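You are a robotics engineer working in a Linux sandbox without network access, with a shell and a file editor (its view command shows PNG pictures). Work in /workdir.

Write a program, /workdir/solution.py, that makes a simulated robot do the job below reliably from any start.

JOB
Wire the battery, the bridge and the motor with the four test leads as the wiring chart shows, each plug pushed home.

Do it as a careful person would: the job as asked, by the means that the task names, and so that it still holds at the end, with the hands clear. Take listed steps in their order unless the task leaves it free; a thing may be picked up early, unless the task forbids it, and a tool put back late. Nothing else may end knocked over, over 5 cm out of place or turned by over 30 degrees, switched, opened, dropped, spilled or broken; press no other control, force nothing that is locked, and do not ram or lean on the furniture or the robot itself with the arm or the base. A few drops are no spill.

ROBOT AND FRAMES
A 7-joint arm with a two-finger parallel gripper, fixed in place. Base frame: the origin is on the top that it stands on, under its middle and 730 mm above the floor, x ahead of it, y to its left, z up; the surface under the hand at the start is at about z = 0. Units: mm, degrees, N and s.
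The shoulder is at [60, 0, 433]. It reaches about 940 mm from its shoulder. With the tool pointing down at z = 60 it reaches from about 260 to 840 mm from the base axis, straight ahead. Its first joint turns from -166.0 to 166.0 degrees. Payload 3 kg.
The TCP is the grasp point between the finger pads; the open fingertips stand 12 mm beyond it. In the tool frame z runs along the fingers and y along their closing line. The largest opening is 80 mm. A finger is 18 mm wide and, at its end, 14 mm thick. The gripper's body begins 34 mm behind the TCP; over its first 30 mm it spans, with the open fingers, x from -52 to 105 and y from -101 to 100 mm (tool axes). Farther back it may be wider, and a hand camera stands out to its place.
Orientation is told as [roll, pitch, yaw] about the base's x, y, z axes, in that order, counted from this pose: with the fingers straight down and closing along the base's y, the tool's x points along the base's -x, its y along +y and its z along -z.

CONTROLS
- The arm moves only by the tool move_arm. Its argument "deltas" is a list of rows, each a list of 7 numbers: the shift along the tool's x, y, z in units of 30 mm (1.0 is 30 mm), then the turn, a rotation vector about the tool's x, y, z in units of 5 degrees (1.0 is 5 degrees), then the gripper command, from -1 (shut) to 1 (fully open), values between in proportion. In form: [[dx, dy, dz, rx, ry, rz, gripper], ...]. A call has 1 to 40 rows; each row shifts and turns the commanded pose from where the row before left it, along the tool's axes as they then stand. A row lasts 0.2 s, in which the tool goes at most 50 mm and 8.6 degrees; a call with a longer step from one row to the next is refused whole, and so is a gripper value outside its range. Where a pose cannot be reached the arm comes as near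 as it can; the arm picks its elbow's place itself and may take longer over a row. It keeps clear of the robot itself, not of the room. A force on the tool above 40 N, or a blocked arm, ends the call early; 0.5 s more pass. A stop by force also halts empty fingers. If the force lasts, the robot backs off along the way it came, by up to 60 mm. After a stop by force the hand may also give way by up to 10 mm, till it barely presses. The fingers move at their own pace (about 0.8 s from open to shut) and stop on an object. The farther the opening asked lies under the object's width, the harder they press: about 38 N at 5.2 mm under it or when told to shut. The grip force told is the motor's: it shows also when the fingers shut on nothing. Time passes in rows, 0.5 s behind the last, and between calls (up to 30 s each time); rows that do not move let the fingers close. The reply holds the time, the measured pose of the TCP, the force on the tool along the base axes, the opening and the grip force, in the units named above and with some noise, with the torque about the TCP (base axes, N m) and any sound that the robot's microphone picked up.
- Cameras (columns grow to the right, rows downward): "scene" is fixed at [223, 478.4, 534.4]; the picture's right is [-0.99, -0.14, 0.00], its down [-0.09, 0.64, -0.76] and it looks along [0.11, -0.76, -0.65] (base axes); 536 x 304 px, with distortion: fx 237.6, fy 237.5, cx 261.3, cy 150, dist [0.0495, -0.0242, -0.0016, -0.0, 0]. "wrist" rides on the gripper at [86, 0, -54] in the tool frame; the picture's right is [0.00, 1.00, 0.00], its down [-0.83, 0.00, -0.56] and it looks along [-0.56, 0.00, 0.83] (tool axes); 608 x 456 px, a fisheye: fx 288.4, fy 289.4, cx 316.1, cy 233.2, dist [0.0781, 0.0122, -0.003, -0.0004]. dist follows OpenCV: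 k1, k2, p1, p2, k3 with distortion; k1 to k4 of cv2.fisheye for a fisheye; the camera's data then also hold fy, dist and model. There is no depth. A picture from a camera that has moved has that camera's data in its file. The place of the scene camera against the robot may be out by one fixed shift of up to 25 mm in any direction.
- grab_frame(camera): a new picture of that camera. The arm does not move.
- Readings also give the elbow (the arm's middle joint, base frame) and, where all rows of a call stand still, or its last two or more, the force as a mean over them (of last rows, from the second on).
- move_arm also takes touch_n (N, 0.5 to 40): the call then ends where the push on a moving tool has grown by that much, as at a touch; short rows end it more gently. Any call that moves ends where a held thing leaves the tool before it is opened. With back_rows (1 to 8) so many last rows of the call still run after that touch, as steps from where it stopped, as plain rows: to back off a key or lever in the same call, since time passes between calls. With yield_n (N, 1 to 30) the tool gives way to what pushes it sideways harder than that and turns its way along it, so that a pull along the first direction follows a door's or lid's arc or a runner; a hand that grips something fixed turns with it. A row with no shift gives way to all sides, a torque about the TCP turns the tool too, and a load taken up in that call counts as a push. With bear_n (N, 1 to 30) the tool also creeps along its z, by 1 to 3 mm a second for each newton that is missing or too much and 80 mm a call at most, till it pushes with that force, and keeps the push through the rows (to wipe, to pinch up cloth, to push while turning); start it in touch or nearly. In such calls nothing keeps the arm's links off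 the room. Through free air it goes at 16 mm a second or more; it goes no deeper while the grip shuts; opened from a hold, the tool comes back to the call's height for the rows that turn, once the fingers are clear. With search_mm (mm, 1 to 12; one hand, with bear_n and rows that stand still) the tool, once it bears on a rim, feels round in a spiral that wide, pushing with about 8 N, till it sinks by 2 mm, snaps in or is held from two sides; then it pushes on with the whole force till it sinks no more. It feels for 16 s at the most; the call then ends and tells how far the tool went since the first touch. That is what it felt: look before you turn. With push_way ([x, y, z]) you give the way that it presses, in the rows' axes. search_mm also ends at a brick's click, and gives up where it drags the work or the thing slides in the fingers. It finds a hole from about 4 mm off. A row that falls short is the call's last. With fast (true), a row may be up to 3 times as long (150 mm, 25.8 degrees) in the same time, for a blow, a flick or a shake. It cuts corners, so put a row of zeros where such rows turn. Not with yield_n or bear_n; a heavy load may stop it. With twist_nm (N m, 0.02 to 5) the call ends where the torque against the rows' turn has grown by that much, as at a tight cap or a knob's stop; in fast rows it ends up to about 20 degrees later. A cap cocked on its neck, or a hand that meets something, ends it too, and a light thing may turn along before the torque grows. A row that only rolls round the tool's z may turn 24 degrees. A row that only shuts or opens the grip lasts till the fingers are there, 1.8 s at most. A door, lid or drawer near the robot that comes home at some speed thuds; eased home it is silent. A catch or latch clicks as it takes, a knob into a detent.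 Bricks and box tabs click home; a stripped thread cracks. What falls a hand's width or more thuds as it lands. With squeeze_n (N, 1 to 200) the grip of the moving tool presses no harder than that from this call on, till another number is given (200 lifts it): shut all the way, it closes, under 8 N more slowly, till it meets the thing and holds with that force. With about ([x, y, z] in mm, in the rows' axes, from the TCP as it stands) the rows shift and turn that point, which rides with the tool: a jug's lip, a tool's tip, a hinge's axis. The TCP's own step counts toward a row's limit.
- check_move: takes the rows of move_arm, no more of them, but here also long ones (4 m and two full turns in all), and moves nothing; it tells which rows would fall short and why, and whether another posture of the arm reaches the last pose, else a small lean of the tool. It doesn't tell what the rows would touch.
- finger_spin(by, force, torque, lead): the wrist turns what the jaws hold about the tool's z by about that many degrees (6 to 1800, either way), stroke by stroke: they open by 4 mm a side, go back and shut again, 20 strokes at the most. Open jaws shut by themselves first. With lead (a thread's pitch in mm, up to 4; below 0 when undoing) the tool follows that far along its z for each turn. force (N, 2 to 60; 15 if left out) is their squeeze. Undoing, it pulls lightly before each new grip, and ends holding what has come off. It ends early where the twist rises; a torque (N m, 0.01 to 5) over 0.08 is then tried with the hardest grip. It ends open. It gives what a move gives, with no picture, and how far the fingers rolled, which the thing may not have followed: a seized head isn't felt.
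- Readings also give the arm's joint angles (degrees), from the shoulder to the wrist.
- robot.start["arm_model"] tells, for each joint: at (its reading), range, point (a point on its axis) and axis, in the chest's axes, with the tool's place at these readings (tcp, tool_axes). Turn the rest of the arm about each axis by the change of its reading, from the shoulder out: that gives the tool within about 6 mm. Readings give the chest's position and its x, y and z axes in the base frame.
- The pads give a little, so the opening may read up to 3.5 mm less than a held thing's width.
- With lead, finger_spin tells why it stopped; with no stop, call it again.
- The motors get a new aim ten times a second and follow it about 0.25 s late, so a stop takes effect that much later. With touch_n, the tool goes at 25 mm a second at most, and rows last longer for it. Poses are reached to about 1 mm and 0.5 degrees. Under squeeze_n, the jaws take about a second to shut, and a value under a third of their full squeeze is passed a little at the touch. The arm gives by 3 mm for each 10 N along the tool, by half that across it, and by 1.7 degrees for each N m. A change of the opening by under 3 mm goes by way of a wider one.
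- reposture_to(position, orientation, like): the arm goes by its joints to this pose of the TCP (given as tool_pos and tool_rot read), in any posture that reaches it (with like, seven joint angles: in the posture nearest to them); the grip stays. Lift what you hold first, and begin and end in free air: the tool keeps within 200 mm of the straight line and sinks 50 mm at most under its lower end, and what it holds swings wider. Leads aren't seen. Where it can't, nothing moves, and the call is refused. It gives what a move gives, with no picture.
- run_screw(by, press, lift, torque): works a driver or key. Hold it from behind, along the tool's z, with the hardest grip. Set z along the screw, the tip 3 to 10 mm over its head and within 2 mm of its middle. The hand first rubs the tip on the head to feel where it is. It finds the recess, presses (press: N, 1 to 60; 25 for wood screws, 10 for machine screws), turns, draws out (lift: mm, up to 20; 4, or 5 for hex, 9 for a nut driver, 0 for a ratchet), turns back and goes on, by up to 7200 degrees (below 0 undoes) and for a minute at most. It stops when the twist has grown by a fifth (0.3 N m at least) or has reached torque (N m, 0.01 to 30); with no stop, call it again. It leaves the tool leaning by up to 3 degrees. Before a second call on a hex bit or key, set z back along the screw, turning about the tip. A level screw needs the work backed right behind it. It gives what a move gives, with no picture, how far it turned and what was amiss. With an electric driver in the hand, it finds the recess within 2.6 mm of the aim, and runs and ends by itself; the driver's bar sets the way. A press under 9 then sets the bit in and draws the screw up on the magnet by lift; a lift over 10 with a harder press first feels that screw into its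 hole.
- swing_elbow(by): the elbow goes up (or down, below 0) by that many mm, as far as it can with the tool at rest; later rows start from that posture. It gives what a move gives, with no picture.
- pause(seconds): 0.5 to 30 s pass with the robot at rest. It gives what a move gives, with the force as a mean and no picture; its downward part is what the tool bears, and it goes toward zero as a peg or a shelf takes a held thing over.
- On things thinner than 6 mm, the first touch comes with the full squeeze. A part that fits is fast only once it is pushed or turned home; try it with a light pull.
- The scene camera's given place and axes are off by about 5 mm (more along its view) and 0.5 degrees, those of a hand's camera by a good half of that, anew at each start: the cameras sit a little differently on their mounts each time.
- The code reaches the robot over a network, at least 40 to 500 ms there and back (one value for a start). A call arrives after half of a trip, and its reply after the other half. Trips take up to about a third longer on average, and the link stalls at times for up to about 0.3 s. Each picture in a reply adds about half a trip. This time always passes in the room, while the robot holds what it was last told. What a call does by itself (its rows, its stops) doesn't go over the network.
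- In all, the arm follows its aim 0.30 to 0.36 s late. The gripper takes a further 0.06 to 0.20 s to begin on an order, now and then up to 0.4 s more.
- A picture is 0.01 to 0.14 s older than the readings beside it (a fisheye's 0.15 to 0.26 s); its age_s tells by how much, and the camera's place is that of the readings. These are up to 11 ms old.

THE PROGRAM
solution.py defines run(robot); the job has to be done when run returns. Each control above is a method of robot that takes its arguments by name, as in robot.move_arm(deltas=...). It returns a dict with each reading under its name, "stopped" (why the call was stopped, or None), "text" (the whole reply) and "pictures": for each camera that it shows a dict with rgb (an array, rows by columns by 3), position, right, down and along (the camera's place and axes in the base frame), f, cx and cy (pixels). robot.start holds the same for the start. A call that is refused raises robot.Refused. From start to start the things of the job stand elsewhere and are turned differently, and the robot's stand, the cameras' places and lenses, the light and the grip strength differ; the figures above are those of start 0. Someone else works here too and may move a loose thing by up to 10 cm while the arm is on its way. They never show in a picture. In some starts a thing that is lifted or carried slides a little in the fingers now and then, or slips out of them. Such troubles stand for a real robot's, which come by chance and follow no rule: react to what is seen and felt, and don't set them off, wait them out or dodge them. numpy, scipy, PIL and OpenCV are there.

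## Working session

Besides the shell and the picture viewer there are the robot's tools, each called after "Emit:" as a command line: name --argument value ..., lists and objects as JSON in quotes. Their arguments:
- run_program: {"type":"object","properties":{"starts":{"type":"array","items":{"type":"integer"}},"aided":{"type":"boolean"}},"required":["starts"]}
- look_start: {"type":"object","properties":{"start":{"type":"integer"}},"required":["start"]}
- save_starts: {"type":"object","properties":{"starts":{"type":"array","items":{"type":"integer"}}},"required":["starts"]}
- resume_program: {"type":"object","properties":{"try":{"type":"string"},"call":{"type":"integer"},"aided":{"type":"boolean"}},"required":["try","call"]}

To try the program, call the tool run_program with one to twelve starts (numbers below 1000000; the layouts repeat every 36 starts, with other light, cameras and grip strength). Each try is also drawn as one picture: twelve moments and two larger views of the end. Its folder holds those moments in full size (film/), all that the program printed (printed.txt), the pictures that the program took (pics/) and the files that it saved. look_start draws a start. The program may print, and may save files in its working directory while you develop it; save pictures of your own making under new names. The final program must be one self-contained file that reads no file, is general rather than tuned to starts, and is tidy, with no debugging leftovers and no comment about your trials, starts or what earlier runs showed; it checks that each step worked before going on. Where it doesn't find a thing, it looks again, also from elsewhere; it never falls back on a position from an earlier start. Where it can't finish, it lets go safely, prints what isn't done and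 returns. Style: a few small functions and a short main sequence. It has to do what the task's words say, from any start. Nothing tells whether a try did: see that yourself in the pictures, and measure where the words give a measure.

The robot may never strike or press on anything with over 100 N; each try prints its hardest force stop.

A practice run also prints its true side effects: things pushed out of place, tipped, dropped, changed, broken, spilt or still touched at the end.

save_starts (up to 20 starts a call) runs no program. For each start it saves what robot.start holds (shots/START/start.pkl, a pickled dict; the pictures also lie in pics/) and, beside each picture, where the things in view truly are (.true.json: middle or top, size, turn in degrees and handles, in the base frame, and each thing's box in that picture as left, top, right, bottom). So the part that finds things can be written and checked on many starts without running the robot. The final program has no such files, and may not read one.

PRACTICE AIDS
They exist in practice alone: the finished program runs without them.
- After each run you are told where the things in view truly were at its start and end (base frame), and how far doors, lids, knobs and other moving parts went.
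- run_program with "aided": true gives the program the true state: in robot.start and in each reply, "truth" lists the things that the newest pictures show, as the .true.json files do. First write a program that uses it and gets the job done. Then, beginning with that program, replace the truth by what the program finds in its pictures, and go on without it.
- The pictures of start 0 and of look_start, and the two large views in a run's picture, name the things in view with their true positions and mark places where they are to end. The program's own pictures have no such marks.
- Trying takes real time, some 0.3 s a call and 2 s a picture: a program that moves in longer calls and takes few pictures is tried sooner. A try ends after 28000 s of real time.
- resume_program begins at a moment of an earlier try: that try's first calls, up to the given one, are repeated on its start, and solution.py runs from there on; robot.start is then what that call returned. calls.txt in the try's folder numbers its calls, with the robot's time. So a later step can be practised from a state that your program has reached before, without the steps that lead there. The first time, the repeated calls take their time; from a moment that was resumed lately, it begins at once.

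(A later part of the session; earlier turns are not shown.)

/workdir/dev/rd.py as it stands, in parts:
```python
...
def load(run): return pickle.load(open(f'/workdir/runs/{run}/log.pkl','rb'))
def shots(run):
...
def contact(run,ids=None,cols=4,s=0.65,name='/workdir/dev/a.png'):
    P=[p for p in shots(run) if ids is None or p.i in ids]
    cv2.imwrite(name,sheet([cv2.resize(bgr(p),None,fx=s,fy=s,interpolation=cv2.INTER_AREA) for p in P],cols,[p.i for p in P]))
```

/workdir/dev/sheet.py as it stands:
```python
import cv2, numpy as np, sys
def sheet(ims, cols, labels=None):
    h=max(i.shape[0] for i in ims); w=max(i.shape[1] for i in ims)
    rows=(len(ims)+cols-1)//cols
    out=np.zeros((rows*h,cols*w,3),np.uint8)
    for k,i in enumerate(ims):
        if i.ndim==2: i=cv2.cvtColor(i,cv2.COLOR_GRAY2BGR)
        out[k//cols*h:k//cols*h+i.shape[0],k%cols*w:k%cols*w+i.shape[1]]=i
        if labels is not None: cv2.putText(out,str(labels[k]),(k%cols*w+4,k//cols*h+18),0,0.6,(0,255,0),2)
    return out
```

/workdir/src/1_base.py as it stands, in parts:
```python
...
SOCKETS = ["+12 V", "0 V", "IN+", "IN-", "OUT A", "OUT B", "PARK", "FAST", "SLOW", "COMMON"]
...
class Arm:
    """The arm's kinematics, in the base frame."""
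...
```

Emit:
run_program --starts '[0,19,4,9,28,13]' --aided true

```text
start 0: the program ran to its end; ended at 549 s after 316 calls; force stops 0; side effects: none; picture: runs/014_start0/film.png
truly, at the start (base frame, mm): red test lead middle [230.0, 216.0, 2.0]; red test plug middle [330.0, 144.0, 6.0], turned -116.0 degrees; red test plug middle [348.0, 181.0, 6.0], turned -116.0 degrees; black test lead middle [349.0, 256.0, 2.0]; black test plug middle [464.0, 213.0, 6.0], turned -101.0 degrees; black test plug middle [471.0, 254.0, 6.0], turned -101.0 degrees; blue test lead middle [707.0, 161.0, 2.0]; blue test plug middle [585.0, 171.0, 6.0], turned 76.0 degrees; blue test plug middle [596.0, 211.0, 6.0], turned 76.0 degrees; yellow test lead middle [709.0, 242.0, 2.0]; yellow test plug middle [588.0, 263.0, 6.0], turned 71.0 degrees; yellow test plug middle [602.0, 302.0, 6.0], turned 71.0 degrees; wiring chart middle [443.0, 562.0, 133.0], turned 0.0 degrees
truly, at the end (base frame, mm): red test lead middle [311.0, 444.0, 88.0]; red test plug middle [222.0, 382.0, 53.0], turned 111.0 degrees; red test plug middle [390.0, 383.0, 56.0], turned -171.0 degrees; black test lead middle [386.0, 396.0, 71.0]; black test plug middle [432.0, 383.0, 57.0], turned -180.0 degrees; black test plug middle [264.0, 383.0, 53.0], turned 9.0 degrees; blue test lead middle [607.0, 430.0, 71.0]; blue test plug middle [714.0, 383.0, 53.0], turned 179.0 degrees; blue test plug middle [474.0, 383.0, 53.0], turned 90.0 degrees; yellow test lead middle [605.0, 375.0, 69.0]; yellow test plug middle [516.0, 383.0, 53.0], turned -170.0 degrees; yellow test plug middle [756.0, 383.0, 53.0], turned -170.0 degrees; wiring chart middle [443.0, 562.0, 133.0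], turned 0.0 degrees
8 0

start 19: the program ran to its end; ended at 596 s after 342 calls; force stops 0; side effects: none; picture: runs/014_start19/film.png
truly, at the start (base frame, mm): red test lead middle [193.0, -359.0, 2.0]; red test plug middle [159.0, -477.0, 6.0], turned 174.0 degrees; red test plug middle [200.0, -481.0, 6.0], turned 174.0 degrees; black test lead middle [282.0, -278.0, 2.0]; black test plug middle [252.0, -397.0, 6.0], turned 176.0 degrees; black test plug middle [293.0, -400.0, 6.0], turned 176.0 degrees; blue test lead middle [190.0, -672.0, 3.0]; blue test plug middle [131.0, -565.0, 6.0], turned 19.0 degrees; blue test plug middle [172.0, -552.0, 6.0], turned 20.0 degrees; yellow test lead middle [221.0, -604.0, 3.0]; yellow test plug middle [262.0, -489.0, 6.0], turned -29.0 degrees; yellow test plug middle [299.0, -509.0, 6.0], turned -29.0 degrees
truly, at the end (base frame, mm): red test lead middle [386.0, -345.0, 69.0]; red test plug middle [383.0, -222.0, 53.0], turned -80.0 degrees; red test plug middle [383.0, -390.0, 53.0], turned 91.0 degrees; black test lead middle [259.0, -280.0, 2.0]; black test plug middle [171.0, -388.0, 6.0], turned 145.0 degrees; black test plug middle [293.0, -400.0, 6.0], turned 176.0 degrees; blue test lead middle [383.0, -618.0, 67.0]; blue test plug middle [383.0, -474.0, 53.0], turned -179.0 degrees; blue test plug middle [383.0, -714.0, 53.0], turned 90.0 degrees; yellow test lead middle [344.0, -586.0, 44.0]; yellow test plug middle [383.0, -516.0, 53.0], turned 100.0 degrees; yellow test plug middle [177.0, -680.0, 6.0], turned -53.0 degrees; wiring chart middle [556.0, -484.0, 133.0], turned -86.0 degrees
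5 7

start 4: the program ran to its end; ended at 286 s after 146 calls; force stops 0; side effects: none; picture: runs/014_start4/film.png
truly, at the start (base frame, mm): red test lead middle [151.0, -357.0, 2.0]; red test plug middle [102.0, -467.0, 6.0], turned 161.0 degrees; red test plug middle [142.0, -481.0, 6.0], turned 161.0 degrees; black test lead middle [246.0, -235.0, 2.0]; black test plug middle [188.0, -343.0, 6.0], turned 161.0 degrees; black test plug middle [228.0, -356.0, 6.0], turned 161.0 degrees; blue test lead middle [152.0, -600.0, 2.0]; blue test plug middle [190.0, -497.0, 6.0], turned -11.0 degrees; blue test plug middle [232.0, -504.0, 6.0], turned -11.0 degrees; yellow test lead middle [207.0, -718.0, 2.0]; yellow test plug middle [181.0, -598.0, 6.0], turned 2.0 degrees; yellow test plug middle [223.0, -596.0, 6.0], turned 2.0 degrees; wiring chart middle [531.0, -498.0, 133.0], turned -90.0 degrees
truly, at the end (base frame, mm): red test lead middle [151.0, -357.0, 2.0]; red test plug middle [102.0, -467.0, 6.0], turned 161.0 degrees; red test plug middle [142.0, -481.0, 6.0], turned 161.0 degrees; black test lead middle [246.0, -235.0, 2.0]; black test plug middle [188.0, -343.0, 6.0], turned 161.0 degrees; black test plug middle [228.0, -356.0, 6.0], turned 161.0 degrees; blue test lead middle [325.0, -618.0, 72.0]; blue test plug middle [334.0, -714.0, 53.0], turned 90.0 degrees; blue test plug middle [334.0, -474.0, 53.0], turned -90.0 degrees; yellow test lead middle [207.0, -718.0, 2.0]; yellow test plug middle [190.0, -598.0, 6.0], turned -4.0 degrees; yellow test plug middle [223.0, -596.0, 6.0], turned 2.0 degrees; wiring chart middle [531.0, -498.0, 133.0], turned -90.0 degrees
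2 8

start 9: the program crashed; ended at 394 s after 228 calls; force stops 0; side effects: none; picture: runs/014_start9/film.png
truly, at the start (base frame, mm): red test lead middle [328.0, 64.0, 2.0]; red test plug middle [436.0, 6.0, 6.0], turned -108.0 degrees; red test plug middle [449.0, 46.0, 6.0], turned -108.0 degrees; black test lead middle [256.0, 131.0, 3.0]; black test plug middle [367.0, 84.0, 6.0], turned -108.0 degrees; black test plug middle [380.0, 124.0, 6.0], turned -108.0 degrees; blue test lead middle [651.0, 103.0, 2.0]; blue test plug middle [565.0, 16.0, 6.0], turned 125.0 degrees; blue test plug middle [541.0, 51.0, 6.0], turned 125.0 degrees; yellow test lead middle [690.0, 160.0, 3.0]; yellow test plug middle [586.0, 121.0, 6.0], turned 120.0 degrees; yellow test plug middle [565.0, 157.0, 6.0], turned 120.0 degrees; wiring chart middle [490.0, 404.0, 133.0], turned 0.0 degrees
truly, at the end (base frame, mm): red test lead middle [328.0, 64.0, 2.0]; red test plug middle [436.0, 6.0, 6.0], turned -108.0 degrees; red test plug middle [449.0, 46.0, 6.0], turned -108.0 degrees; black test lead middle [256.0, 131.0, 3.0]; black test plug middle [367.0, 84.0, 6.0], turned -108.0 degrees; black test plug middle [380.0, 124.0, 6.0], turned -108.0 degrees; blue test lead middle [620.0, 219.0, 67.0]; blue test plug middle [474.0, 233.0, 53.0], turned -180.0 degrees; blue test plug middle [714.0, 233.0, 53.0], turned 180.0 degrees; yellow test lead middle [637.0, 277.0, 96.0]; yellow test plug middle [516.0, 233.0, 53.0], turned -170.0 degrees; yellow test plug middle [756.0, 233.0, 53.0], turned 10.0 degrees; wiring chart middle [490.0, 404.0, 133.0], turned 0.0 degrees
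Traceback (most recent call last):
  File "solution.py", line 775, in run
    try: _run(r)
         ~~~~^^^
  File "solution.py", line 753, in run
    _run0(robot)
    ~~~~~^^^^^^^
  File "solution.py", line 734, in run
    survey(hand, bench, 150)
    ~~~~~~^^^^^^^^^^^^^^^^^^
  File "solution.py", line 492, in survey
    bench.views = [tint(hand.look_from(np.array(lens), -90, lean), 340) for lens, lean in lenses]
                        ~~~~~~~~~~~~~~^^^^^^^^^^^^^^^^^^^^^^^^^^^
  File "solution.py", line 198, in look_from
    self.travel(lens - R @ LENS, R)
    ~~~~~~~~~~~^^^^^^^^^^^^^^^^^^^^
  File "solution.py", line 187, in travel
    raise Trouble("the arm did not get to its place")
<run_path>.Trouble: the arm did not get to its place

start 28: the program ran to its end; ended at 729 s after 435 calls; force stops 0; side effects: none; picture: runs/014_start28/film.png
truly, at the start (base frame, mm): red test lead middle [96.0, 376.0, 2.0]; red test plug middle [218.0, 384.0, 6.0], turned -76.0 degrees; red test plug middle [208.0, 425.0, 6.0], turned -76.0 degrees; black test lead middle [-26.0, 324.0, 2.0]; black test plug middle [24.0, 436.0, 6.0], turned -19.0 degrees; black test plug middle [-16.0, 446.0, 6.0], turned -14.0 degrees; blue test lead middle [334.0, 633.0, 3.0]; blue test plug middle [313.0, 518.0, 6.0], turned 160.0 degrees; blue test plug middle [286.0, 518.0, 6.0], turned 163.0 degrees; yellow test lead middle [257.0, 601.0, 2.0]; yellow test plug middle [188.0, 500.0, 6.0], turned 136.0 degrees; yellow test plug middle [158.0, 529.0, 6.0], turned 135.0 degrees; wiring chart middle [-73.0, 723.0, 133.0], turned 44.0 degrees
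truly, at the end (base frame, mm): red test lead middle [-27.0, 512.0, 68.0]; red test plug middle [-114.0, 428.0, 53.0], turned 55.0 degrees; red test plug middle [5.0, 547.0, 53.0], turned -135.0 degrees; black test lead middle [55.0, 514.0, 38.0]; black test plug middle [34.0, 576.0, 53.0], turned -135.0 degrees; black test plug middle [218.0, 427.0, 6.0], turned 64.0 degrees; blue test lead middle [176.0, 701.0, 65.0]; blue test plug middle [234.0, 776.0, 53.0], turned -135.0 degrees; blue test plug middle [64.0, 606.0, 53.0], turned 45.0 degrees; yellow test lead middle [178.0, 637.0, 37.0]; yellow test plug middle [333.0, 536.0, 9.0], turned -26.0 degrees; wiring chart middle [-73.0, 723.0, 133.0], turned 44.0 degrees
6 6

start 13: the program ran to its end; ended at 646 s after 394 calls; force stops 0; side effects: none; picture: runs/014_start13/film.png
truly, at the start (base frame, mm): red test lead middle [276.0, -136.0, 2.0]; red test plug middle [376.0, -207.0, 6.0], turned -116.0 degrees; red test plug middle [394.0, -169.0, 6.0], turned -116.0 degrees; black test lead middle [331.0, 8.0, 2.0]; black test plug middle [433.0, -61.0, 6.0], turned -114.0 degrees; black test plug middle [450.0, -23.0, 6.0], turned -114.0 degrees; blue test lead middle [505.0, -348.0, 2.0]; blue test plug middle [439.0, -245.0, 6.0], turned 23.0 degrees; blue test plug middle [478.0, -229.0, 6.0], turned 23.0 degrees; yellow test lead middle [539.0, -276.0, 2.0]; yellow test plug middle [485.0, -165.0, 6.0], turned 16.0 degrees; yellow test plug middle [526.0, -154.0, 6.0], turned 16.0 degrees
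truly, at the end (base frame, mm): red test lead middle [543.0, 75.0, 70.0]; red test plug middle [547.0, -5.0, 55.0], turned 136.0 degrees; red test plug middle [428.0, 114.0, 53.0], turned -25.0 degrees; black test lead middle [537.0, -79.0, 42.0]; black test plug middle [392.0, -204.0, 6.0], turned -44.0 degrees; black test plug middle [576.0, -35.0, 53.0], turned 136.0 degrees; blue test lead middle [702.0, -178.0, 66.0]; blue test plug middle [776.0, -234.0, 53.0], turned 134.0 degrees; blue test plug middle [606.0, -64.0, 53.0], turned -45.0 degrees; yellow test lead middle [753.0, -134.0, 86.0]; yellow test plug middle [636.0, -94.0, 53.0], turned 145.0 degrees; yellow test plug middle [806.0, -264.0, 53.0], turned -35.0 degrees; wiring chart middle [738.0, 72.0, 133.0], turned -45.0 degrees
7 4
```

```bash
cd /workdir/runs; for s in 0 19 4; do echo "--- $s"; grep -v '^[0-9]' 014_start$s/trace.txt | grep -v '^plugs' | sed 's/np.float64//g' | cut -c1-130 | tr '\n' '|' | sed 's/|==/\n==/g'; echo; done
```

```text
--- 0
== SLOW|pick [ 364. -212.    6.] 166 0 0.0|close [-0.1 -0.4  0. ] 0 0.96|lay out [ 480. -250.    6.]|insert SLOW depth -1.5 snap error [ 0.5 -0.1 -0. ]
== OUT A|shift [ 499. -178.    6.] -77 -> [ 450. -217.    6.] -100 (180, 0, 0, 0) 1.0558426625856592|close [ 0.2 -3.   0. ] 2 0.95
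== OUT A|pick [ 450. -211.    6.] -97 0 0.1|close [ 0.3 -1.1  0. ] 1 0.82|insert OUT A depth -2.9 snap error [ 0.3  0.1 -0. ]
== OUT B|pick [ 367. -120.    6.] 160 -12 0.9|close [-0.4 -0.5  0. ] 0 0.96|lay out [ 283. -250.    6.]|insert OUT B depth -0.2 snap error [-0.2 -0.1 -0. ]
== COMMON|shift [ 303. -127.   12.] -77 -> [ 317. -239.    6.] -84 (180, 0, 0, 0) 0.1301559471887455|close [ 0.7 -1.9  0. ] 0 0.93
== COMMON|pick [ 318. -228.    6.] -87 -12 0.9|close [-0.4 -1.1  0. ] 0 0.95|insert COMMON depth -0.5 snap error [ 0.2  0.4 -0. ]
== IN+|pick [ 122. -200.    6.] -26 0 0.8|close [ 1.2 -0.7  0. ] 0 0.97|lay out [ 193. -249.    6.]|insert IN+ depth -0.5 snap error [ 0.6 -0.2  0. ]
== +12 V|shift [ 224. -138.    9.] -48 -> [ 190. -219.    6.] -84 (0, 25, 20, -7) 4.845678518235037|close [-1.  0.  0.] -1 0.97
== +12 V|pick [ 186. -216.    6.] -68 12 1.2|close [ 0.  -0.7  0. ] 0 0.96|insert +12 V depth -0.4 snap error [-0.1 -1.  -0. ]
== IN-|pick [ 238. -168.    6.] -10 0 1.2|close [-0.  -0.6  0. ] -1 0.67|lay out [ 200. -250.    6.]|insert IN- depth 1.8 snap error [ 0.4 -0.6  0. ]
== 0 V|pick [ 195. -193.    6.] -108 -24 1.6|close [ 0.6 -0.5  0. ] 0 0.65|insert 0 V depth 2.6 snap error [-0.6  0.1 -0. ]|real 1004.7459218502045|
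--- 19
== SLOW|pick [ 332. -211.    6.] -160 0 0.1|close [0.5 0.  0. ] 0 0.93|lay out [ 518. -249.    6.]|insert SLOW depth -0.9 snap error [-0.1  0.6  0. ]
== OUT A|shift [ 466. -228.    6.] -111 -> [ 405. -266.    6.] -108 (0, 0, 0, 7) 0.4997583116551076|close [-0.1  0.3  0. ] -1 0.94
== OUT A|pick [ 405. -268.    6.] -112 0 0.1|close [-0.2 -0.1  0. ] 0 0.88|insert OUT A depth -0.7 snap error [ 0.  -0.4 -0. ]
== OUT B|pick [ 268. -121.    6.] 151 0 0.1|close [ 1.6 -1.1  0. ] 0 0.97|lay out [ 320. -249.    6.]|insert OUT B depth -0.8 snap error [-0.1  0.  -0. ]
== COMMON|pick [ 315. -200.    6.] -105 -24 1.6|close [0.3 0.3 0. ] 0 0.96|TROUBLE the arm did not get to its place
== COMMON|pick [ 386. -224.    6.] -74 0 0.3|close [-0.5 -0.4  0. ] 1 0.96|TROUBLE the arm did not get to its place
== COMMON|pick [ 456. -205.    6.] -54 0 0.4|close [-0.6  0.   0. ] 0 0.97|TROUBLE the arm did not get to its place
== COMMON|pick [ 384. -221.    6.] -71 12 1.2|close [-0.3  0.   0. ] 0 0.96|TROUBLE the arm did not get to its place
== IN+|pick [ 258. -182.    6.] -6 -12 2.1|close [-1.3 -0.7  0. ] 0 0.98|lay out [ 160. -250.    6.]|insert IN+ depth 0.6 snap error [ 0.2  0.6 -0. ]
== +12 V|shift [ 134. -160.    6.] -106 -> [ 127. -236.    6.] -100 (180, 0, 0, 0) 0.3396383533703221|close [-0.9 -4.1  0. ] 0 0.96
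== +12 V|pick [ 128. -227.    6.] -104 -12 0.9|close [0.1 0.  0. ] 0 0.97|insert +12 V depth 0.3 snap error [-0.4  1.3 -0. ]
== IN-|shift [ 172. -130.    6.] -3 -> [ 164. -211.    6.] -36 (0, 0, 0, 0) 0.25778160716599396|close [-1.3 -0.6  0. ] 0 0.72
== IN-|pick [ 163. -209.    6.] -35 0 1.0|close [-7.8  4.5  0. ] 1 0.59|TROUBLE the plug has moved
== IN-|pick [ 164. -210.    6.] -35 0 1.0|close [-7.   4.1  0. ] 1 0.59|TROUBLE the plug has moved
== IN-|pick [ 164. -210.    6.] -35 0 1.0|close [-5.6  3.2  0. ] 1 0.58|TROUBLE the plug has moved|real 940.9717276096344|
--- 4
== SLOW|pick [ 277. -143.    6.] 169 0 0.0|close [-0.2  0.   0. ] 0 0.97|lay out [ 484. -250.    6.]|insert SLOW depth 0.5 snap error [ 0.4 -0.2 -0. ]
== OUT A|shift [ 468. -177.    6.] -113 -> [ 518. -239.    6.] -84 (0, 0, 0, 0) 0.3735715427093935|close [-0.6  0.2  0. ] 0 0.94
== OUT A|pick [ 519. -237.    6.] -109 24 2.9|close [-0.4  0.3  0. ] 0 0.9|insert OUT A depth 17.6  error [ 0.2 -0.1  0. ]|search 3.9 snap
== OUT B|shift [ 380. -143.    6.] 175 -> [ 346. -202.    6.] -164 (0, 0, 40, -7) 2.956085462505858|TROUBLE the arm did not get to its place
== OUT B|shift [ 380. -143.    6.] 175 -> [ 346. -201.    6.] -164 (0, 0, 40, -7) 2.9511134852248|TROUBLE the arm did not get to its place
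== OUT B|shift [ 380. -144.    6.] 175 -> [ 346. -203.    6.] -164 (0, 0, 40, -7) 2.958914348997761|TROUBLE the arm did not get to its place
== OUT B|shift [ 380. -144.    6.] 175 -> [ 346. -202.    6.] -164 (0, 0, 40, -7) 2.9550610305272373|TROUBLE the arm did not get to its place
== COMMON|shift [ 380. -144.    6.] 175 -> [ 346. -201.    6.] -164 (0, 0, 40, -7) 2.9493787862381557|TROUBLE the arm did not get to its place
== COMMON|shift [ 380. -144.    6.] 175 -> [ 346. -201.    6.] -164 (0, 0, 40, -7) 2.949435955373709|TROUBLE the arm did not get to its place
== COMMON|shift [ 380. -143.    6.] 175 -> [ 346. -202.    6.] -164 (0, 0, 40, -7) 2.9511111691787484|TROUBLE the arm did not get to its place
== COMMON|shift [ 380. -143.    6.] 175 -> [ 346. -201.    6.] -164 (0, 0, 40, -7) 2.961227846539904|TROUBLE the arm did not get to its place|real 481.6088843345642|
```

View /workdir/runs/014_start0/film.png

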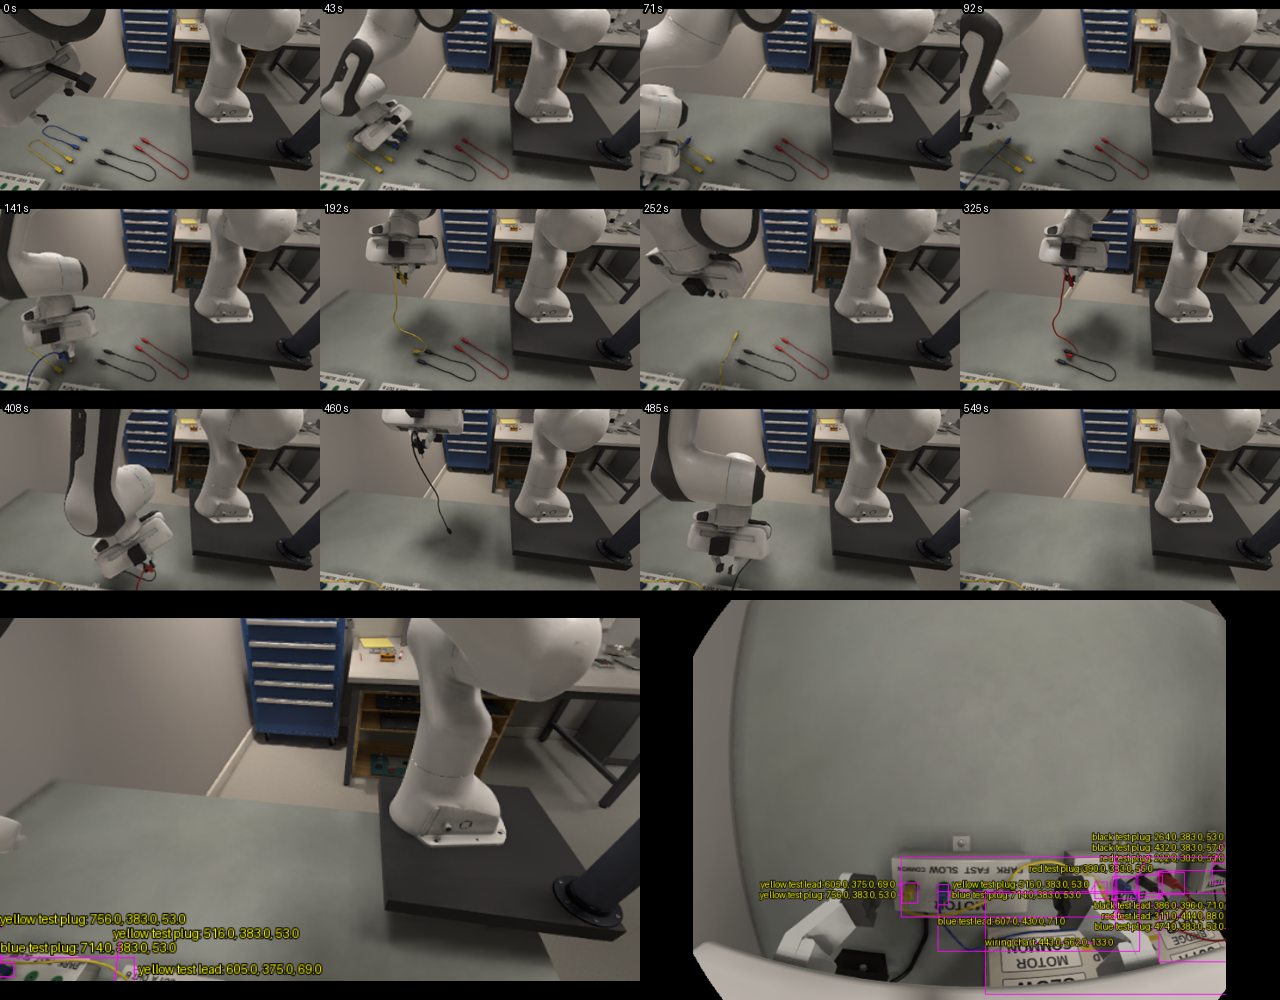

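```bash
cd /workdir/runs; cat > ../dev/tr.sh <<'E'
for r in "$@"; do echo "--- $r"; grep -v '^[0-9]' /workdir/runs/$r/trace.txt | grep -v '^plugs' | sed 's/np.float64//g; s/\(\.[0-9][0-9]\)[0-9]*/\1/g; s/  */ /g' | cut -c1-110 | tr '\n' '|' | sed 's/|==/\n==/g'; echo; done
E
sh ../dev/tr.sh 014_start9 014_start28 014_start13 | cut -c1-200; grep -m1 -B8 TROUBLE 014_start19/trace.txt | cut -c1-250;  grep -m1 -B5 TROUBLE 014_start4/trace.txt | cut -c1-250; grep -m1 -B8 TROUBLE 014_start9/trace.txt | cut -c1-250
```

```text
--- 014_start9
== SLOW|pick [ 321. -181. 6.] -145 0 0.0|close [0. 0. 0.] 0 0.91|lay out [ 484. -250. 6.]|insert SLOW depth 0.0 snap error [-0.5 -0. 0. ]
== OUT A|shift [ 505. -147. 10.] -107 -> [ 515. -219. 6.] -84 (0, 0, 0, 0) 0.29|close [-0.4 1.4 0. ] -1 0.94
== OUT A|pick [ 519. -202. 6.] -103 12 1.0|close [-0.6 -0.2 0. ] -1 0.92|insert OUT A depth 1.5 snap error [ 0.4 -0.3 -0. ]
== OUT B|shift [ 365. -109. 6.] -145 -> [ 355. -209. 6.] -124 (0, 0, 0, 0) 0.36|close [ 0.5 -0.2 0. ] 0 0.96
== OUT B|pick [ 355. -209. 6.] -127 0 0.1|close [ 0.1 -0.2 0. ] 0 0.96|lay out [ 285. -250. 6.]|insert OUT B depth -1.1 snap error [ 0. -0.1 0. ]
== COMMON|pick [ 313. -230. 6.] -90 -12 1.0|close [-0. -0.3 0. ] 1 0.97|insert COMMON depth 14.1 error [-0.4 0.1 -0. ]|search 11.2 |TROUBLE the plug did not go home
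== COMMON|pick [ 446. -208. 6.] -56 0 0.6|close [-0.4 0.1 0. ] 0 0.97|insert COMMON depth 0.3 snap error [ 0.3 0.1 -0. ]
== IN+|TROUBLE the arm did not get to its place
== IN+|TROUBLE the arm did not get to its place
== IN+|TROUBLE the arm did not get to its place
== IN+|TROUBLE the arm did not get to its place
== +12 V|TROUBLE the arm did not get to its place
== +12 V|TROUBLE the arm did not get to its place
== +12 V|TROUBLE the arm did not get to its place
== +12 V|TROUBLE the arm did not get to its place|real 739.75|
--- 014_start28
== SLOW|shift [ 368. -238. 6.] -155 -> [ 399. -280. 6.] -132 (0, -25, 40, -7) 5.20|close [-0.5 0.4 0. ] -1 0.96
== SLOW|pick [ 395. -286. 6.] -133 0 0.2|close [-0.5 1. 0. ] -2 0.9|lay out [ 483. -250. 6.]|insert SLOW depth -0.6 snap error [ 0.2 0.3 -0. ]
== OUT A|shift [ 519. -186. 6.] -74 -> [ 483. -260. 6.] -92 (180, 0, 0, 0) 0.18|close [-1. -1.5 0. ] -1 0.95
== OUT A|pick [ 484. -249. 6.] -93 0 0.8|close [-0.3 0.2 0. ] 0 0.88|insert OUT A depth -0.8 snap error [ 0.9 0. -0. ]
== OUT B|pick [ 266. -163. 6.] -179 0 0.0|close [-0.1 -0. 0. ] 1 0.96|lay out [ 320. -249. 6.]|insert OUT B depth -0.3 snap error [ 0.2 -0.4 -0. ]
== COMMON|pick [ 324. -208. 6.] -84 -12 0.9|close [-0.2 0.8 0. ] 0 0.96|insert COMMON depth 41.7 error [0. 0. 0.]|search 37.7 |TROUBLE the plug did not go home
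== COMMON|pick [ 450. -210. 6.] -45 0 0.4|close [-0.7 1.3 0. ] 0 0.97|insert COMMON depth 28.1 error [0. 0. 0.]|search 24.2 |TROUBLE the plug did not go home
== COMMON|pick [ 385. -224. 9.] -68 0 0.2|close [-0.1 1. 0. ] 0 0.96|insert COMMON depth 17.1 error [0. 0. 0.]|search 15.0 |TROUBLE the plug did not go home
== COMMON|shift [ 455. -207. 11.] -51 -> [ 391. -241. 6.] -68 (0, 0, 0, 0) 0.17|close [-1. 2.4 0. ] 1 0.97
== IN+|pick [ 224. -229. 6.] -31 0 0.8|close [0.2 1.2 0. ] 0 0.96|lay out [ 125. -246. 6.]|insert IN+ depth -0.5 snap error [ 0.7 0.1 -0. ]
== +12 V|shift [ 98. -139. 6.] -118 -> [ 63. -216. 6.] -116 (0, 0, 20, 0) 1.07|close [0.9 0.8 0. ] -2 0.98
== +12 V|pick [ 65. -209. 6.] -110 24 1.7|close [0.2 0.2 0. ] 1 0.97|insert +12 V depth 2.5 snap error [0.2 0.7 0. ]
== IN-|shift [102. -93. 6.] 26 -> [ 126. -201. 6.] -20 (180, 0, 0, 0) 0.41|close [0.4 1.1 0. ] 0 0.88
== IN-|pick [ 124. -201. 6.] -18 0 0.9|close [-1.1 1.2 0. ] 0 0.63|lay out [ 201. -250. 6.]|insert IN- depth 0.5 snap error [ 0.4 -0.5 -0. ]
== 0 V|shift [ 237. -178. 6.] -86 -> [ 237. -259. 6.] -84 (0, 0, 0, 0) 0.10|close [ 0.1 -0.2 0. ] 0 0.89
== 0 V|shift [206. -8. 62.] -118 -> [ 96. -234. 6.] -116 None inf|TROUBLE no black plug can be reached
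== 0 V|shift [202. 61. 25.] 56 -> [ 65. -216. 6.] -124 None inf|TROUBLE no black plug can be reached
== 0 V|shift [143. 44. 6.] -103 -> [ 65. -216. 6.] -124 None inf|TROUBLE no black plug can be reached|real 1213.01|
--- 014_start13
== SLOW|pick [ 265. -248. 6.] 159 0 0.0|close [0.7 0.6 0. ] -1 0.96|lay out [ 485. -250. 6.]|insert SLOW depth -0.1 snap error [ 0.2 -0.2 -0. ]
== OUT A|shift [ 442. -157. 6.] -106 -> [ 486. -220. 6.] -92 (0, 0, 0, 0) 0.20|close [0.3 2.3 0. ] -1 0.95
== OUT A|pick [ 485. -216. 6.] -85 0 0.2|close [0.2 1.3 0. ] 0 0.91|insert OUT A depth -0.8 snap error [ 0.6 -0.6 0. ]
== OUT B|pick [ 241. -158. 6.] 151 0 0.1|close [1.2 0.1 0. ] 0 0.97|lay out [ 287. -250. 6.]|insert OUT B depth 13.8 error [-0.2 0.1 -0. ]|search -0.3 snap
== COMMON|shift [ 280. -152. 6.] -106 -> [ 321. -238. 6.] -84 (180, 0, 0, 0) 0.19|close [-0.3 -1.5 0. ] 0 0.95
== COMMON|pick [ 319. -235. 6.] -95 -12 0.9|close [0.7 0.8 0. ] 0 0.95|insert COMMON depth 0.9 snap error [-0.4 -0.5 0. ]
== IN+|shift [ 190. -266. 6.] 19 -> [ 81. -178. 6.] 84 (0, 0, 0, 0) 1.11|close [-0.1 1.7 0. ] 1 0.96
== IN+|pick [ 80. -179. 6.] 87 0 1.0|close [1. 0.2 0. ] 0 0.97|lay out [ 126. -246. 6.]|insert IN+ depth 2.1 snap error [-0.1 -0.4 0. ]
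== +12 V|shift [ 161. -169. 6.] -97 -> [ 161. -240. 6.] -92 (180, 0, 0, 0) 0.46|close [-0.4 -1.7 0. ] 0 0.96
== +12 V|pick [ 162. -229. 6.] -100 0 0.1|close [0.5 0.7 0. ] -1 0.97|insert +12 V depth -0.3 snap error [ 0.1 -0.2 0. ]
== IN-|shift [112. -83. 6.] 20 -> [ 95. -204. 6.] -36 (180, 0, 0, 0) 1.15|close [1.3 0.3 0. ] -1 0.89
== IN-|pick [ 94. -204. 6.] -38 0 0.8|close [-8.3 8.2 0. ] 0 0.62|TROUBLE the plug has moved
== IN-|pick [ 94. -203. 6.] -39 0 0.8|close [-0.2 0.5 0. ] 0 0.61|lay out [ 203. -250. 6.]|insert IN- depth 1.1 snap error [ 0.1 -0.1 0. ]
== 0 V|shift [ 210. -195. 6.] -76 -> [ 202. -260. 6.] -92 (0, 0, 0, 0) 0.12|close [ 0.5 -0.6 0. ] -1 0.91
== 0 V|pick [ 201. -248. 6.] -88 0 0.2|close [ 0.3 10.2 0. ] 0 0.59|TROUBLE the plug has moved
== 0 V|pick [ 201. -248. 6.] -88 0 0.2|close [-0.2 10.5 0. ] -1 0.59|TROUBLE the plug has moved
== 0 V|pick [ 201. -248. 6.] -88 0 0.2|close [ 0. 12.2 0. ] -1 0.59|TROUBLE the plug has moved|real 1158.57|
127 229.8 move2  [216.1,-560.3,106.5] [0.2,45.1,-38.3] F[0.5,-0.5,-0.8] w34.2/0 q[-65,59,-3,77,-18,85,-22]  {'mean force': [0.09, -0.01, -0.17]}
128 grab_frame {'camera': 'wrist'} taken
close [0.3 0.3 0. ] 0 0.96
129 232.0 move5  [191.7,-541.7,43.2] [0.2,45.2,-38.3] F[0.0,-0.9,0.3] w34.2/0 q[-66,62,-4,81,-18,78,-20]  
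130 234.8 move10 {'touch_n': 5} [191.6,-540.9,16.4] [0.2,45.1,-38.3] F[-0.7,0.2,0.2] w34.2/0 q[-66,66,-4,78,-18,77,-20]  
131 236.4 move2  [191.5,-540.7,16.2] [0.2,45.1,-38.3] F[-0.1,-0.3,-0.2] w11.3/30 q[-66,66,-4,78,-18,77,-20]  {'mean force': [-0.09, 0.05, 0.12]}
132 grab_frame {'camera': 'wrist'} taken
133 238.9 move6  [193.0,-540.6,120.2] [0.3,45.2,-38.3] F[0.4,0.3,-1.2] w11.3/30 q[-66,52,-4,87,-18,82,-21]  
TROUBLE the arm did not get to its place
91 grab_frame {'camera': 'wrist'} taken
92 187.4 repo  [244.0,-681.0,251.6] [0.2,28.0,0.0] F[0.7,-0.2,-0.2] w21.8/0 q[-67,46,-2,76,-26,71,-57]  
93 grab_frame {'camera': 'wrist'} taken
plugs red[ 257 -191    6]-19/0.93 red[ 244 -231    6]-19/0.93 bla[ 134 -105    6]-18/0.85 bla[ 121 -145    6]-18/0.84 yel[ 380 -143    6]175/0.92 yel[ 377 -110    6]-178/0.92
shift [ 380. -143.    6.] 175 -> [ 346. -202.    6.] -164 (0, 0, 40, -7) 2.956085462505858
TROUBLE the arm did not get to its place
153 273.0 move1  [758.2,221.6,83.2] [0.0,-44.9,99.8] F[0.3,1.0,0.0] w11.5/21 q[3,68,8,68,46,57,-123]  
154 grab_frame {'camera': 'wrist'} taken
155 277.8 move30 {'touch_n': 22} [759.4,221.8,77.4] [0.2,-45.3,99.8] F[-1.7,-0.6,2.8] w11.5/21 q[3,69,9,66,45,58,-123] stopped in row 19: the force on the tool changed by as much as was ask {'stopped in row 19': "the force on the tool changed by as m
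insert COMMON depth 14.1  error [-0.4  0.1 -0. ]
156 grab_frame {'camera': 'wrist'} taken
157 295.5 move5 {'bear_n': 22,'search_mm': 6,'push_way': [0.7071067811865476,0.0,0.7071067811865475]} [759.3,227.5,74.5] [0.4,-44.8,99.7] F[-5.2,-2.2,8.5] w11.5/21 q[3,70,10,66,44,57,-122]  {'mean force': [-0.35, -0.36, 7.7], 'the tool went since the
search 11.2 
158 grab_frame {'camera': 'wrist'} taken
TROUBLE the plug did not go home
```

```bash
cd /workdir/dev; cat > seat.py <<'E'
from rd import *
X=np.array([0,42,168,210,252,294,408,450,492,534])
for run in sys.argv[1:]:
    hist={}
    log=load(run); k0=[k for n,k,r in log if 'sockets' in k][0]; o,F=k0['origin'],k0['frame']
    for i,(n,k,r) in enumerate(log):
        if n=='grab_frame':
            for t in r.get('truth') or []:
                if 'plug' in t['name'] and t['tilt']<30:
                    c=(np.array(t['centre'])-o)@F; j=np.abs(X-c[0]).argmin()
                    if abs(X[j]-c[0])<8 and abs(c[1])<8 and c[2]<70:
                        h=hist.setdefault(SOCKETS[j],[]); v=(int(c[2]),t['tilt'])
                        if not h or h[-1][1]!=v: h.append((i,v))
    print(run)
    for s,h in hist.items(): print('  ',s,' '.join(f'{i}:{z}/{t}' for i,(z,t) in h))
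E
python seat.py 014_start0 014_start19 014_start4 014_start9 014_start28 014_start13
```

```text
014_start0
   SLOW 37:53/1 63:53/0
   OUT A 82:53/0
   OUT B 113:53/0
   COMMON 157:53/1 160:53/0
   IN+ 191:54/0 194:55/1 220:56/1
   +12 V 238:53/3 241:53/1
   IN- 273:57/1 299:57/0
   0 V 301:53/2 304:53/1
014_start19
   SLOW 41:53/1 75:53/0
   OUT A 84:53/1 113:53/0
   OUT B 115:53/0
   IN+ 230:53/1 233:53/0
   +12 V 276:53/0
014_start4
   SLOW 37:52/2 40:52/1
   OUT A 79:68/6 81:66/5 83:52/3 86:52/1
014_start9
   SLOW 38:53/1 63:53/0
   OUT A 82:53/0
   OUT B 130:53/0
   COMMON 156:67/6 158:65/22 187:53/1 190:53/0
014_start28
   SLOW 58:52/1 61:52/0
   OUT A 106:52/1
   OUT B 138:52/1 141:52/0
   IN+ 287:52/0
   +12 V 330:69/0 332:52/0
   IN- 384:52/0
014_start13
   SLOW 37:52/1 40:52/0
   OUT A 81:52/0
   OUT B 112:66/5 114:52/2 117:52/1
   COMMON 158:52/1 161:52/0
   IN+ 211:53/3 214:53/2 240:54/1
   +12 V 261:52/1 353:52/0
   IN- 326:52/0
```

```bash
cd /workdir/runs; grep -B3 -A6 "^insert IN" 014_start0/trace.txt | cut -c1-175; grep -m1 -B7 -A5 "^insert COMMON" 014_start28/trace.txt | cut -c1-260; cd ../dev; python -c "
from rd import *
P={p.i:p for p in shots('014_start0')}; print(list(P))
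P={p.i:p for p in shots('014_start28')}; print(list(P))
"
```

```text
188 334.6 move1  [390.8,371.7,84.4] [0.1,-45.1,89.9] F[-0.3,-0.3,0.2] w11.3/38 q[42,35,1,132,120,37,-164]  
189 grab_frame {'camera': 'wrist'} taken
190 341.6 move30 {'touch_n': 22} [390.5,372.6,63.8] [0.2,-45.2,89.8] F[-0.8,0.7,2.7] w11.3/38 q[42,38,0,130,122,38,-166] stopped in row 30: the force on the tool changed by as
insert IN+ depth -0.5 snap error [ 0.6 -0.2  0. ]
191 grab_frame {'camera': 'wrist'} taken
192 343.2 move2  [389.8,372.3,63.0] [0.1,-44.9,89.9] F[0.4,0.8,-0.4] w22.2/0 q[42,38,0,130,122,37,-166]  {'mean force': [-0.26, -0.02, 0.53]}
193 345.4 move7  [389.1,336.9,97.7] [0.1,-44.9,89.9] F[-0.4,-0.2,0.5] w22.2/0 q[40,31,-1,137,118,38,-164]  
194 grab_frame {'camera': 'wrist'} taken
195 347.2 move4  [388.9,336.0,158.2] [0.1,-44.9,89.9] F[-0.6,0.1,0.2] w22.2/0 q[40,20,0,142,112,36,-156]  
196 grab_frame {'camera': 'scene'} taken
--
270 472.3 move1  [431.5,372.9,84.6] [-0.1,-45.0,89.8] F[0.7,0.4,-0.9] w11.2/38 q[35,37,5,126,113,34,-160]  
271 grab_frame {'camera': 'wrist'} taken
272 479.1 move30 {'touch_n': 22} [431.8,373.0,66.1] [-0.2,-45.6,90.2] F[-1.2,0.3,6.4] w11.2/38 q[35,40,5,125,115,35,-163] stopped in row 30: the force on the tool changed by a
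insert IN- depth 1.8 snap error [ 0.4 -0.6  0. ]
273 grab_frame {'camera': 'wrist'} taken
274 481.1 move2  [431.8,373.1,66.1] [-0.2,-45.4,90.3] F[-0.3,0.0,1.0] w22.1/0 q[35,40,5,124,114,35,-163]  {'mean force': [0.05, -0.08, -0.19]}
275 483.3 move7  [431.3,338.7,100.2] [-0.3,-44.9,90.4] F[-0.3,-0.8,-0.5] w22.1/0 q[33,33,4,131,110,36,-161]  
276 grab_frame {'camera': 'wrist'} taken
277 485.0 move4  [431.2,338.3,159.5] [-0.3,-44.9,90.3] F[-0.4,0.1,-0.4] w22.1/0 q[33,23,4,136,104,34,-152]  
278 grab_frame {'camera': 'scene'} taken
158 265.7 repo  [277.4,649.4,129.4] [19.1,2.1,136.7] F[0.3,0.4,-0.3] w11.4/34 q[71,59,-2,69,8,70,-70]  
159 267.6 repo  [298.3,782.3,138.5] [-0.2,-44.9,145.4] F[0.5,-0.7,0.2] w11.4/34 q[62,80,9,40,41,62,-103]  
160 269.6 move3  [271.2,798.9,124.8] [-0.2,-44.8,145.0] F[-0.3,-0.3,0.3] w11.4/34 q[60,90,28,25,20,62,-95]  
161 270.5 move5  [271.2,798.9,124.8] [-0.2,-44.8,145.0] F[-0.5,0.5,-0.2] w11.4/34 q[60,90,28,25,20,62,-95]  {'out of reach, approached as far as the arm can': 'row 1 (row 1: the arm is stretched; short by 8.0 mm and 0.0 degrees)'}
162 271.3 move3  [271.4,796.6,117.4] [-0.2,-44.8,144.9] F[1.1,-0.1,-0.1] w11.4/34 q[60,91,27,24,20,62,-95]  {'out of reach, approached as far as the arm can': 'row 1 (row 1: the arm is stretched; short by 8.0 mm and 0.0 degrees)'}
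163 grab_frame {'camera': 'wrist'} taken
164 274.7 move40 {'touch_n': 22} [271.4,793.6,105.0] [-0.2,-44.8,144.9] F[0.1,-0.3,0.0] w11.4/35 q[59,93,36,25,11,61,-94]  {'out of reach, approached as far as the arm can': 'row 13 (row 13: the arm is stretched; short by 3.0 mm and 0.0 degrees)'}
insert COMMON depth 41.7  error [0. 0. 0.]
165 grab_frame {'camera': 'wrist'} taken
166 287.5 move5 {'bear_n': 22,'search_mm': 6,'push_way': [0.7071067811865476,0.0,0.7071067811865475]} [271.2,792.7,101.0] [-0.2,-44.8,145.0] F[-0.3,0.2,0.3] w11.4/34 q[59,94,36,24,11,60,-94]  {'mean force': [-0.12, -0.04, -0.19], 'out of reach, approached as f
search 37.7 
167 grab_frame {'camera': 'wrist'} taken
TROUBLE the plug did not go home
[3, 5, 7, 10, 12, 14, 16, 19, 23, 35, 37, 40, 45, 47, 50, 54, 63, 65, 68, 72, 80, 82, 85, 90, 92, 95, 99, 111, 113, 116, 121, 123, 127, 131, 139, 141, 144, 148, 155, 157, 160, 165, 167, 171, 175, 189, 191, 194, 200, 202, 206, 210, 218, 220, 223, 227, 236, 238, 241, 246, 248, 252, 256, 271, 273, 276, 281, 283, 287, 291, 299, 301, 304, 310, 312, 314, 316]
[3, 5, 7, 10, 12, 14, 17, 20, 24, 32, 35, 39, 43, 56, 58, 61, 66, 69, 72, 76, 85, 88, 92, 96, 104, 106, 109, 114, 117, 120, 124, 136, 138, 141, 146, 149, 152, 156, 163, 165, 167, 178, 181, 184, 188, 195, 197, 199, 211, 214, 217, 221, 228, 230, 232, 243, 246, 249, 253, 261, 263, 267, 271, 285, 287, 290, 295, 297, 300, 304, 312, 314, 317, 321, 330, 332, 335, 340, 342, 345, 349, 358, 360, 364, 368, 382, 384, 387, 392, 394, 397, 401, 409, 411, 415, 417, 421, 423, 428, 430, 432, 435]
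```

```bash
cd /workdir/dev; python -c "
from rd import *
contact('014_start0',[189,191,194,271,273,276,301,304,312],cols=3,s=0.9)
a=Arm(load('014_start0')[0][2]); print(a.low,a.high)
"
```

```text
[-164.  -99. -164.    6. -164.  -33. -209.] [164.  99. 164. 174. 164. 179. 119.]
```

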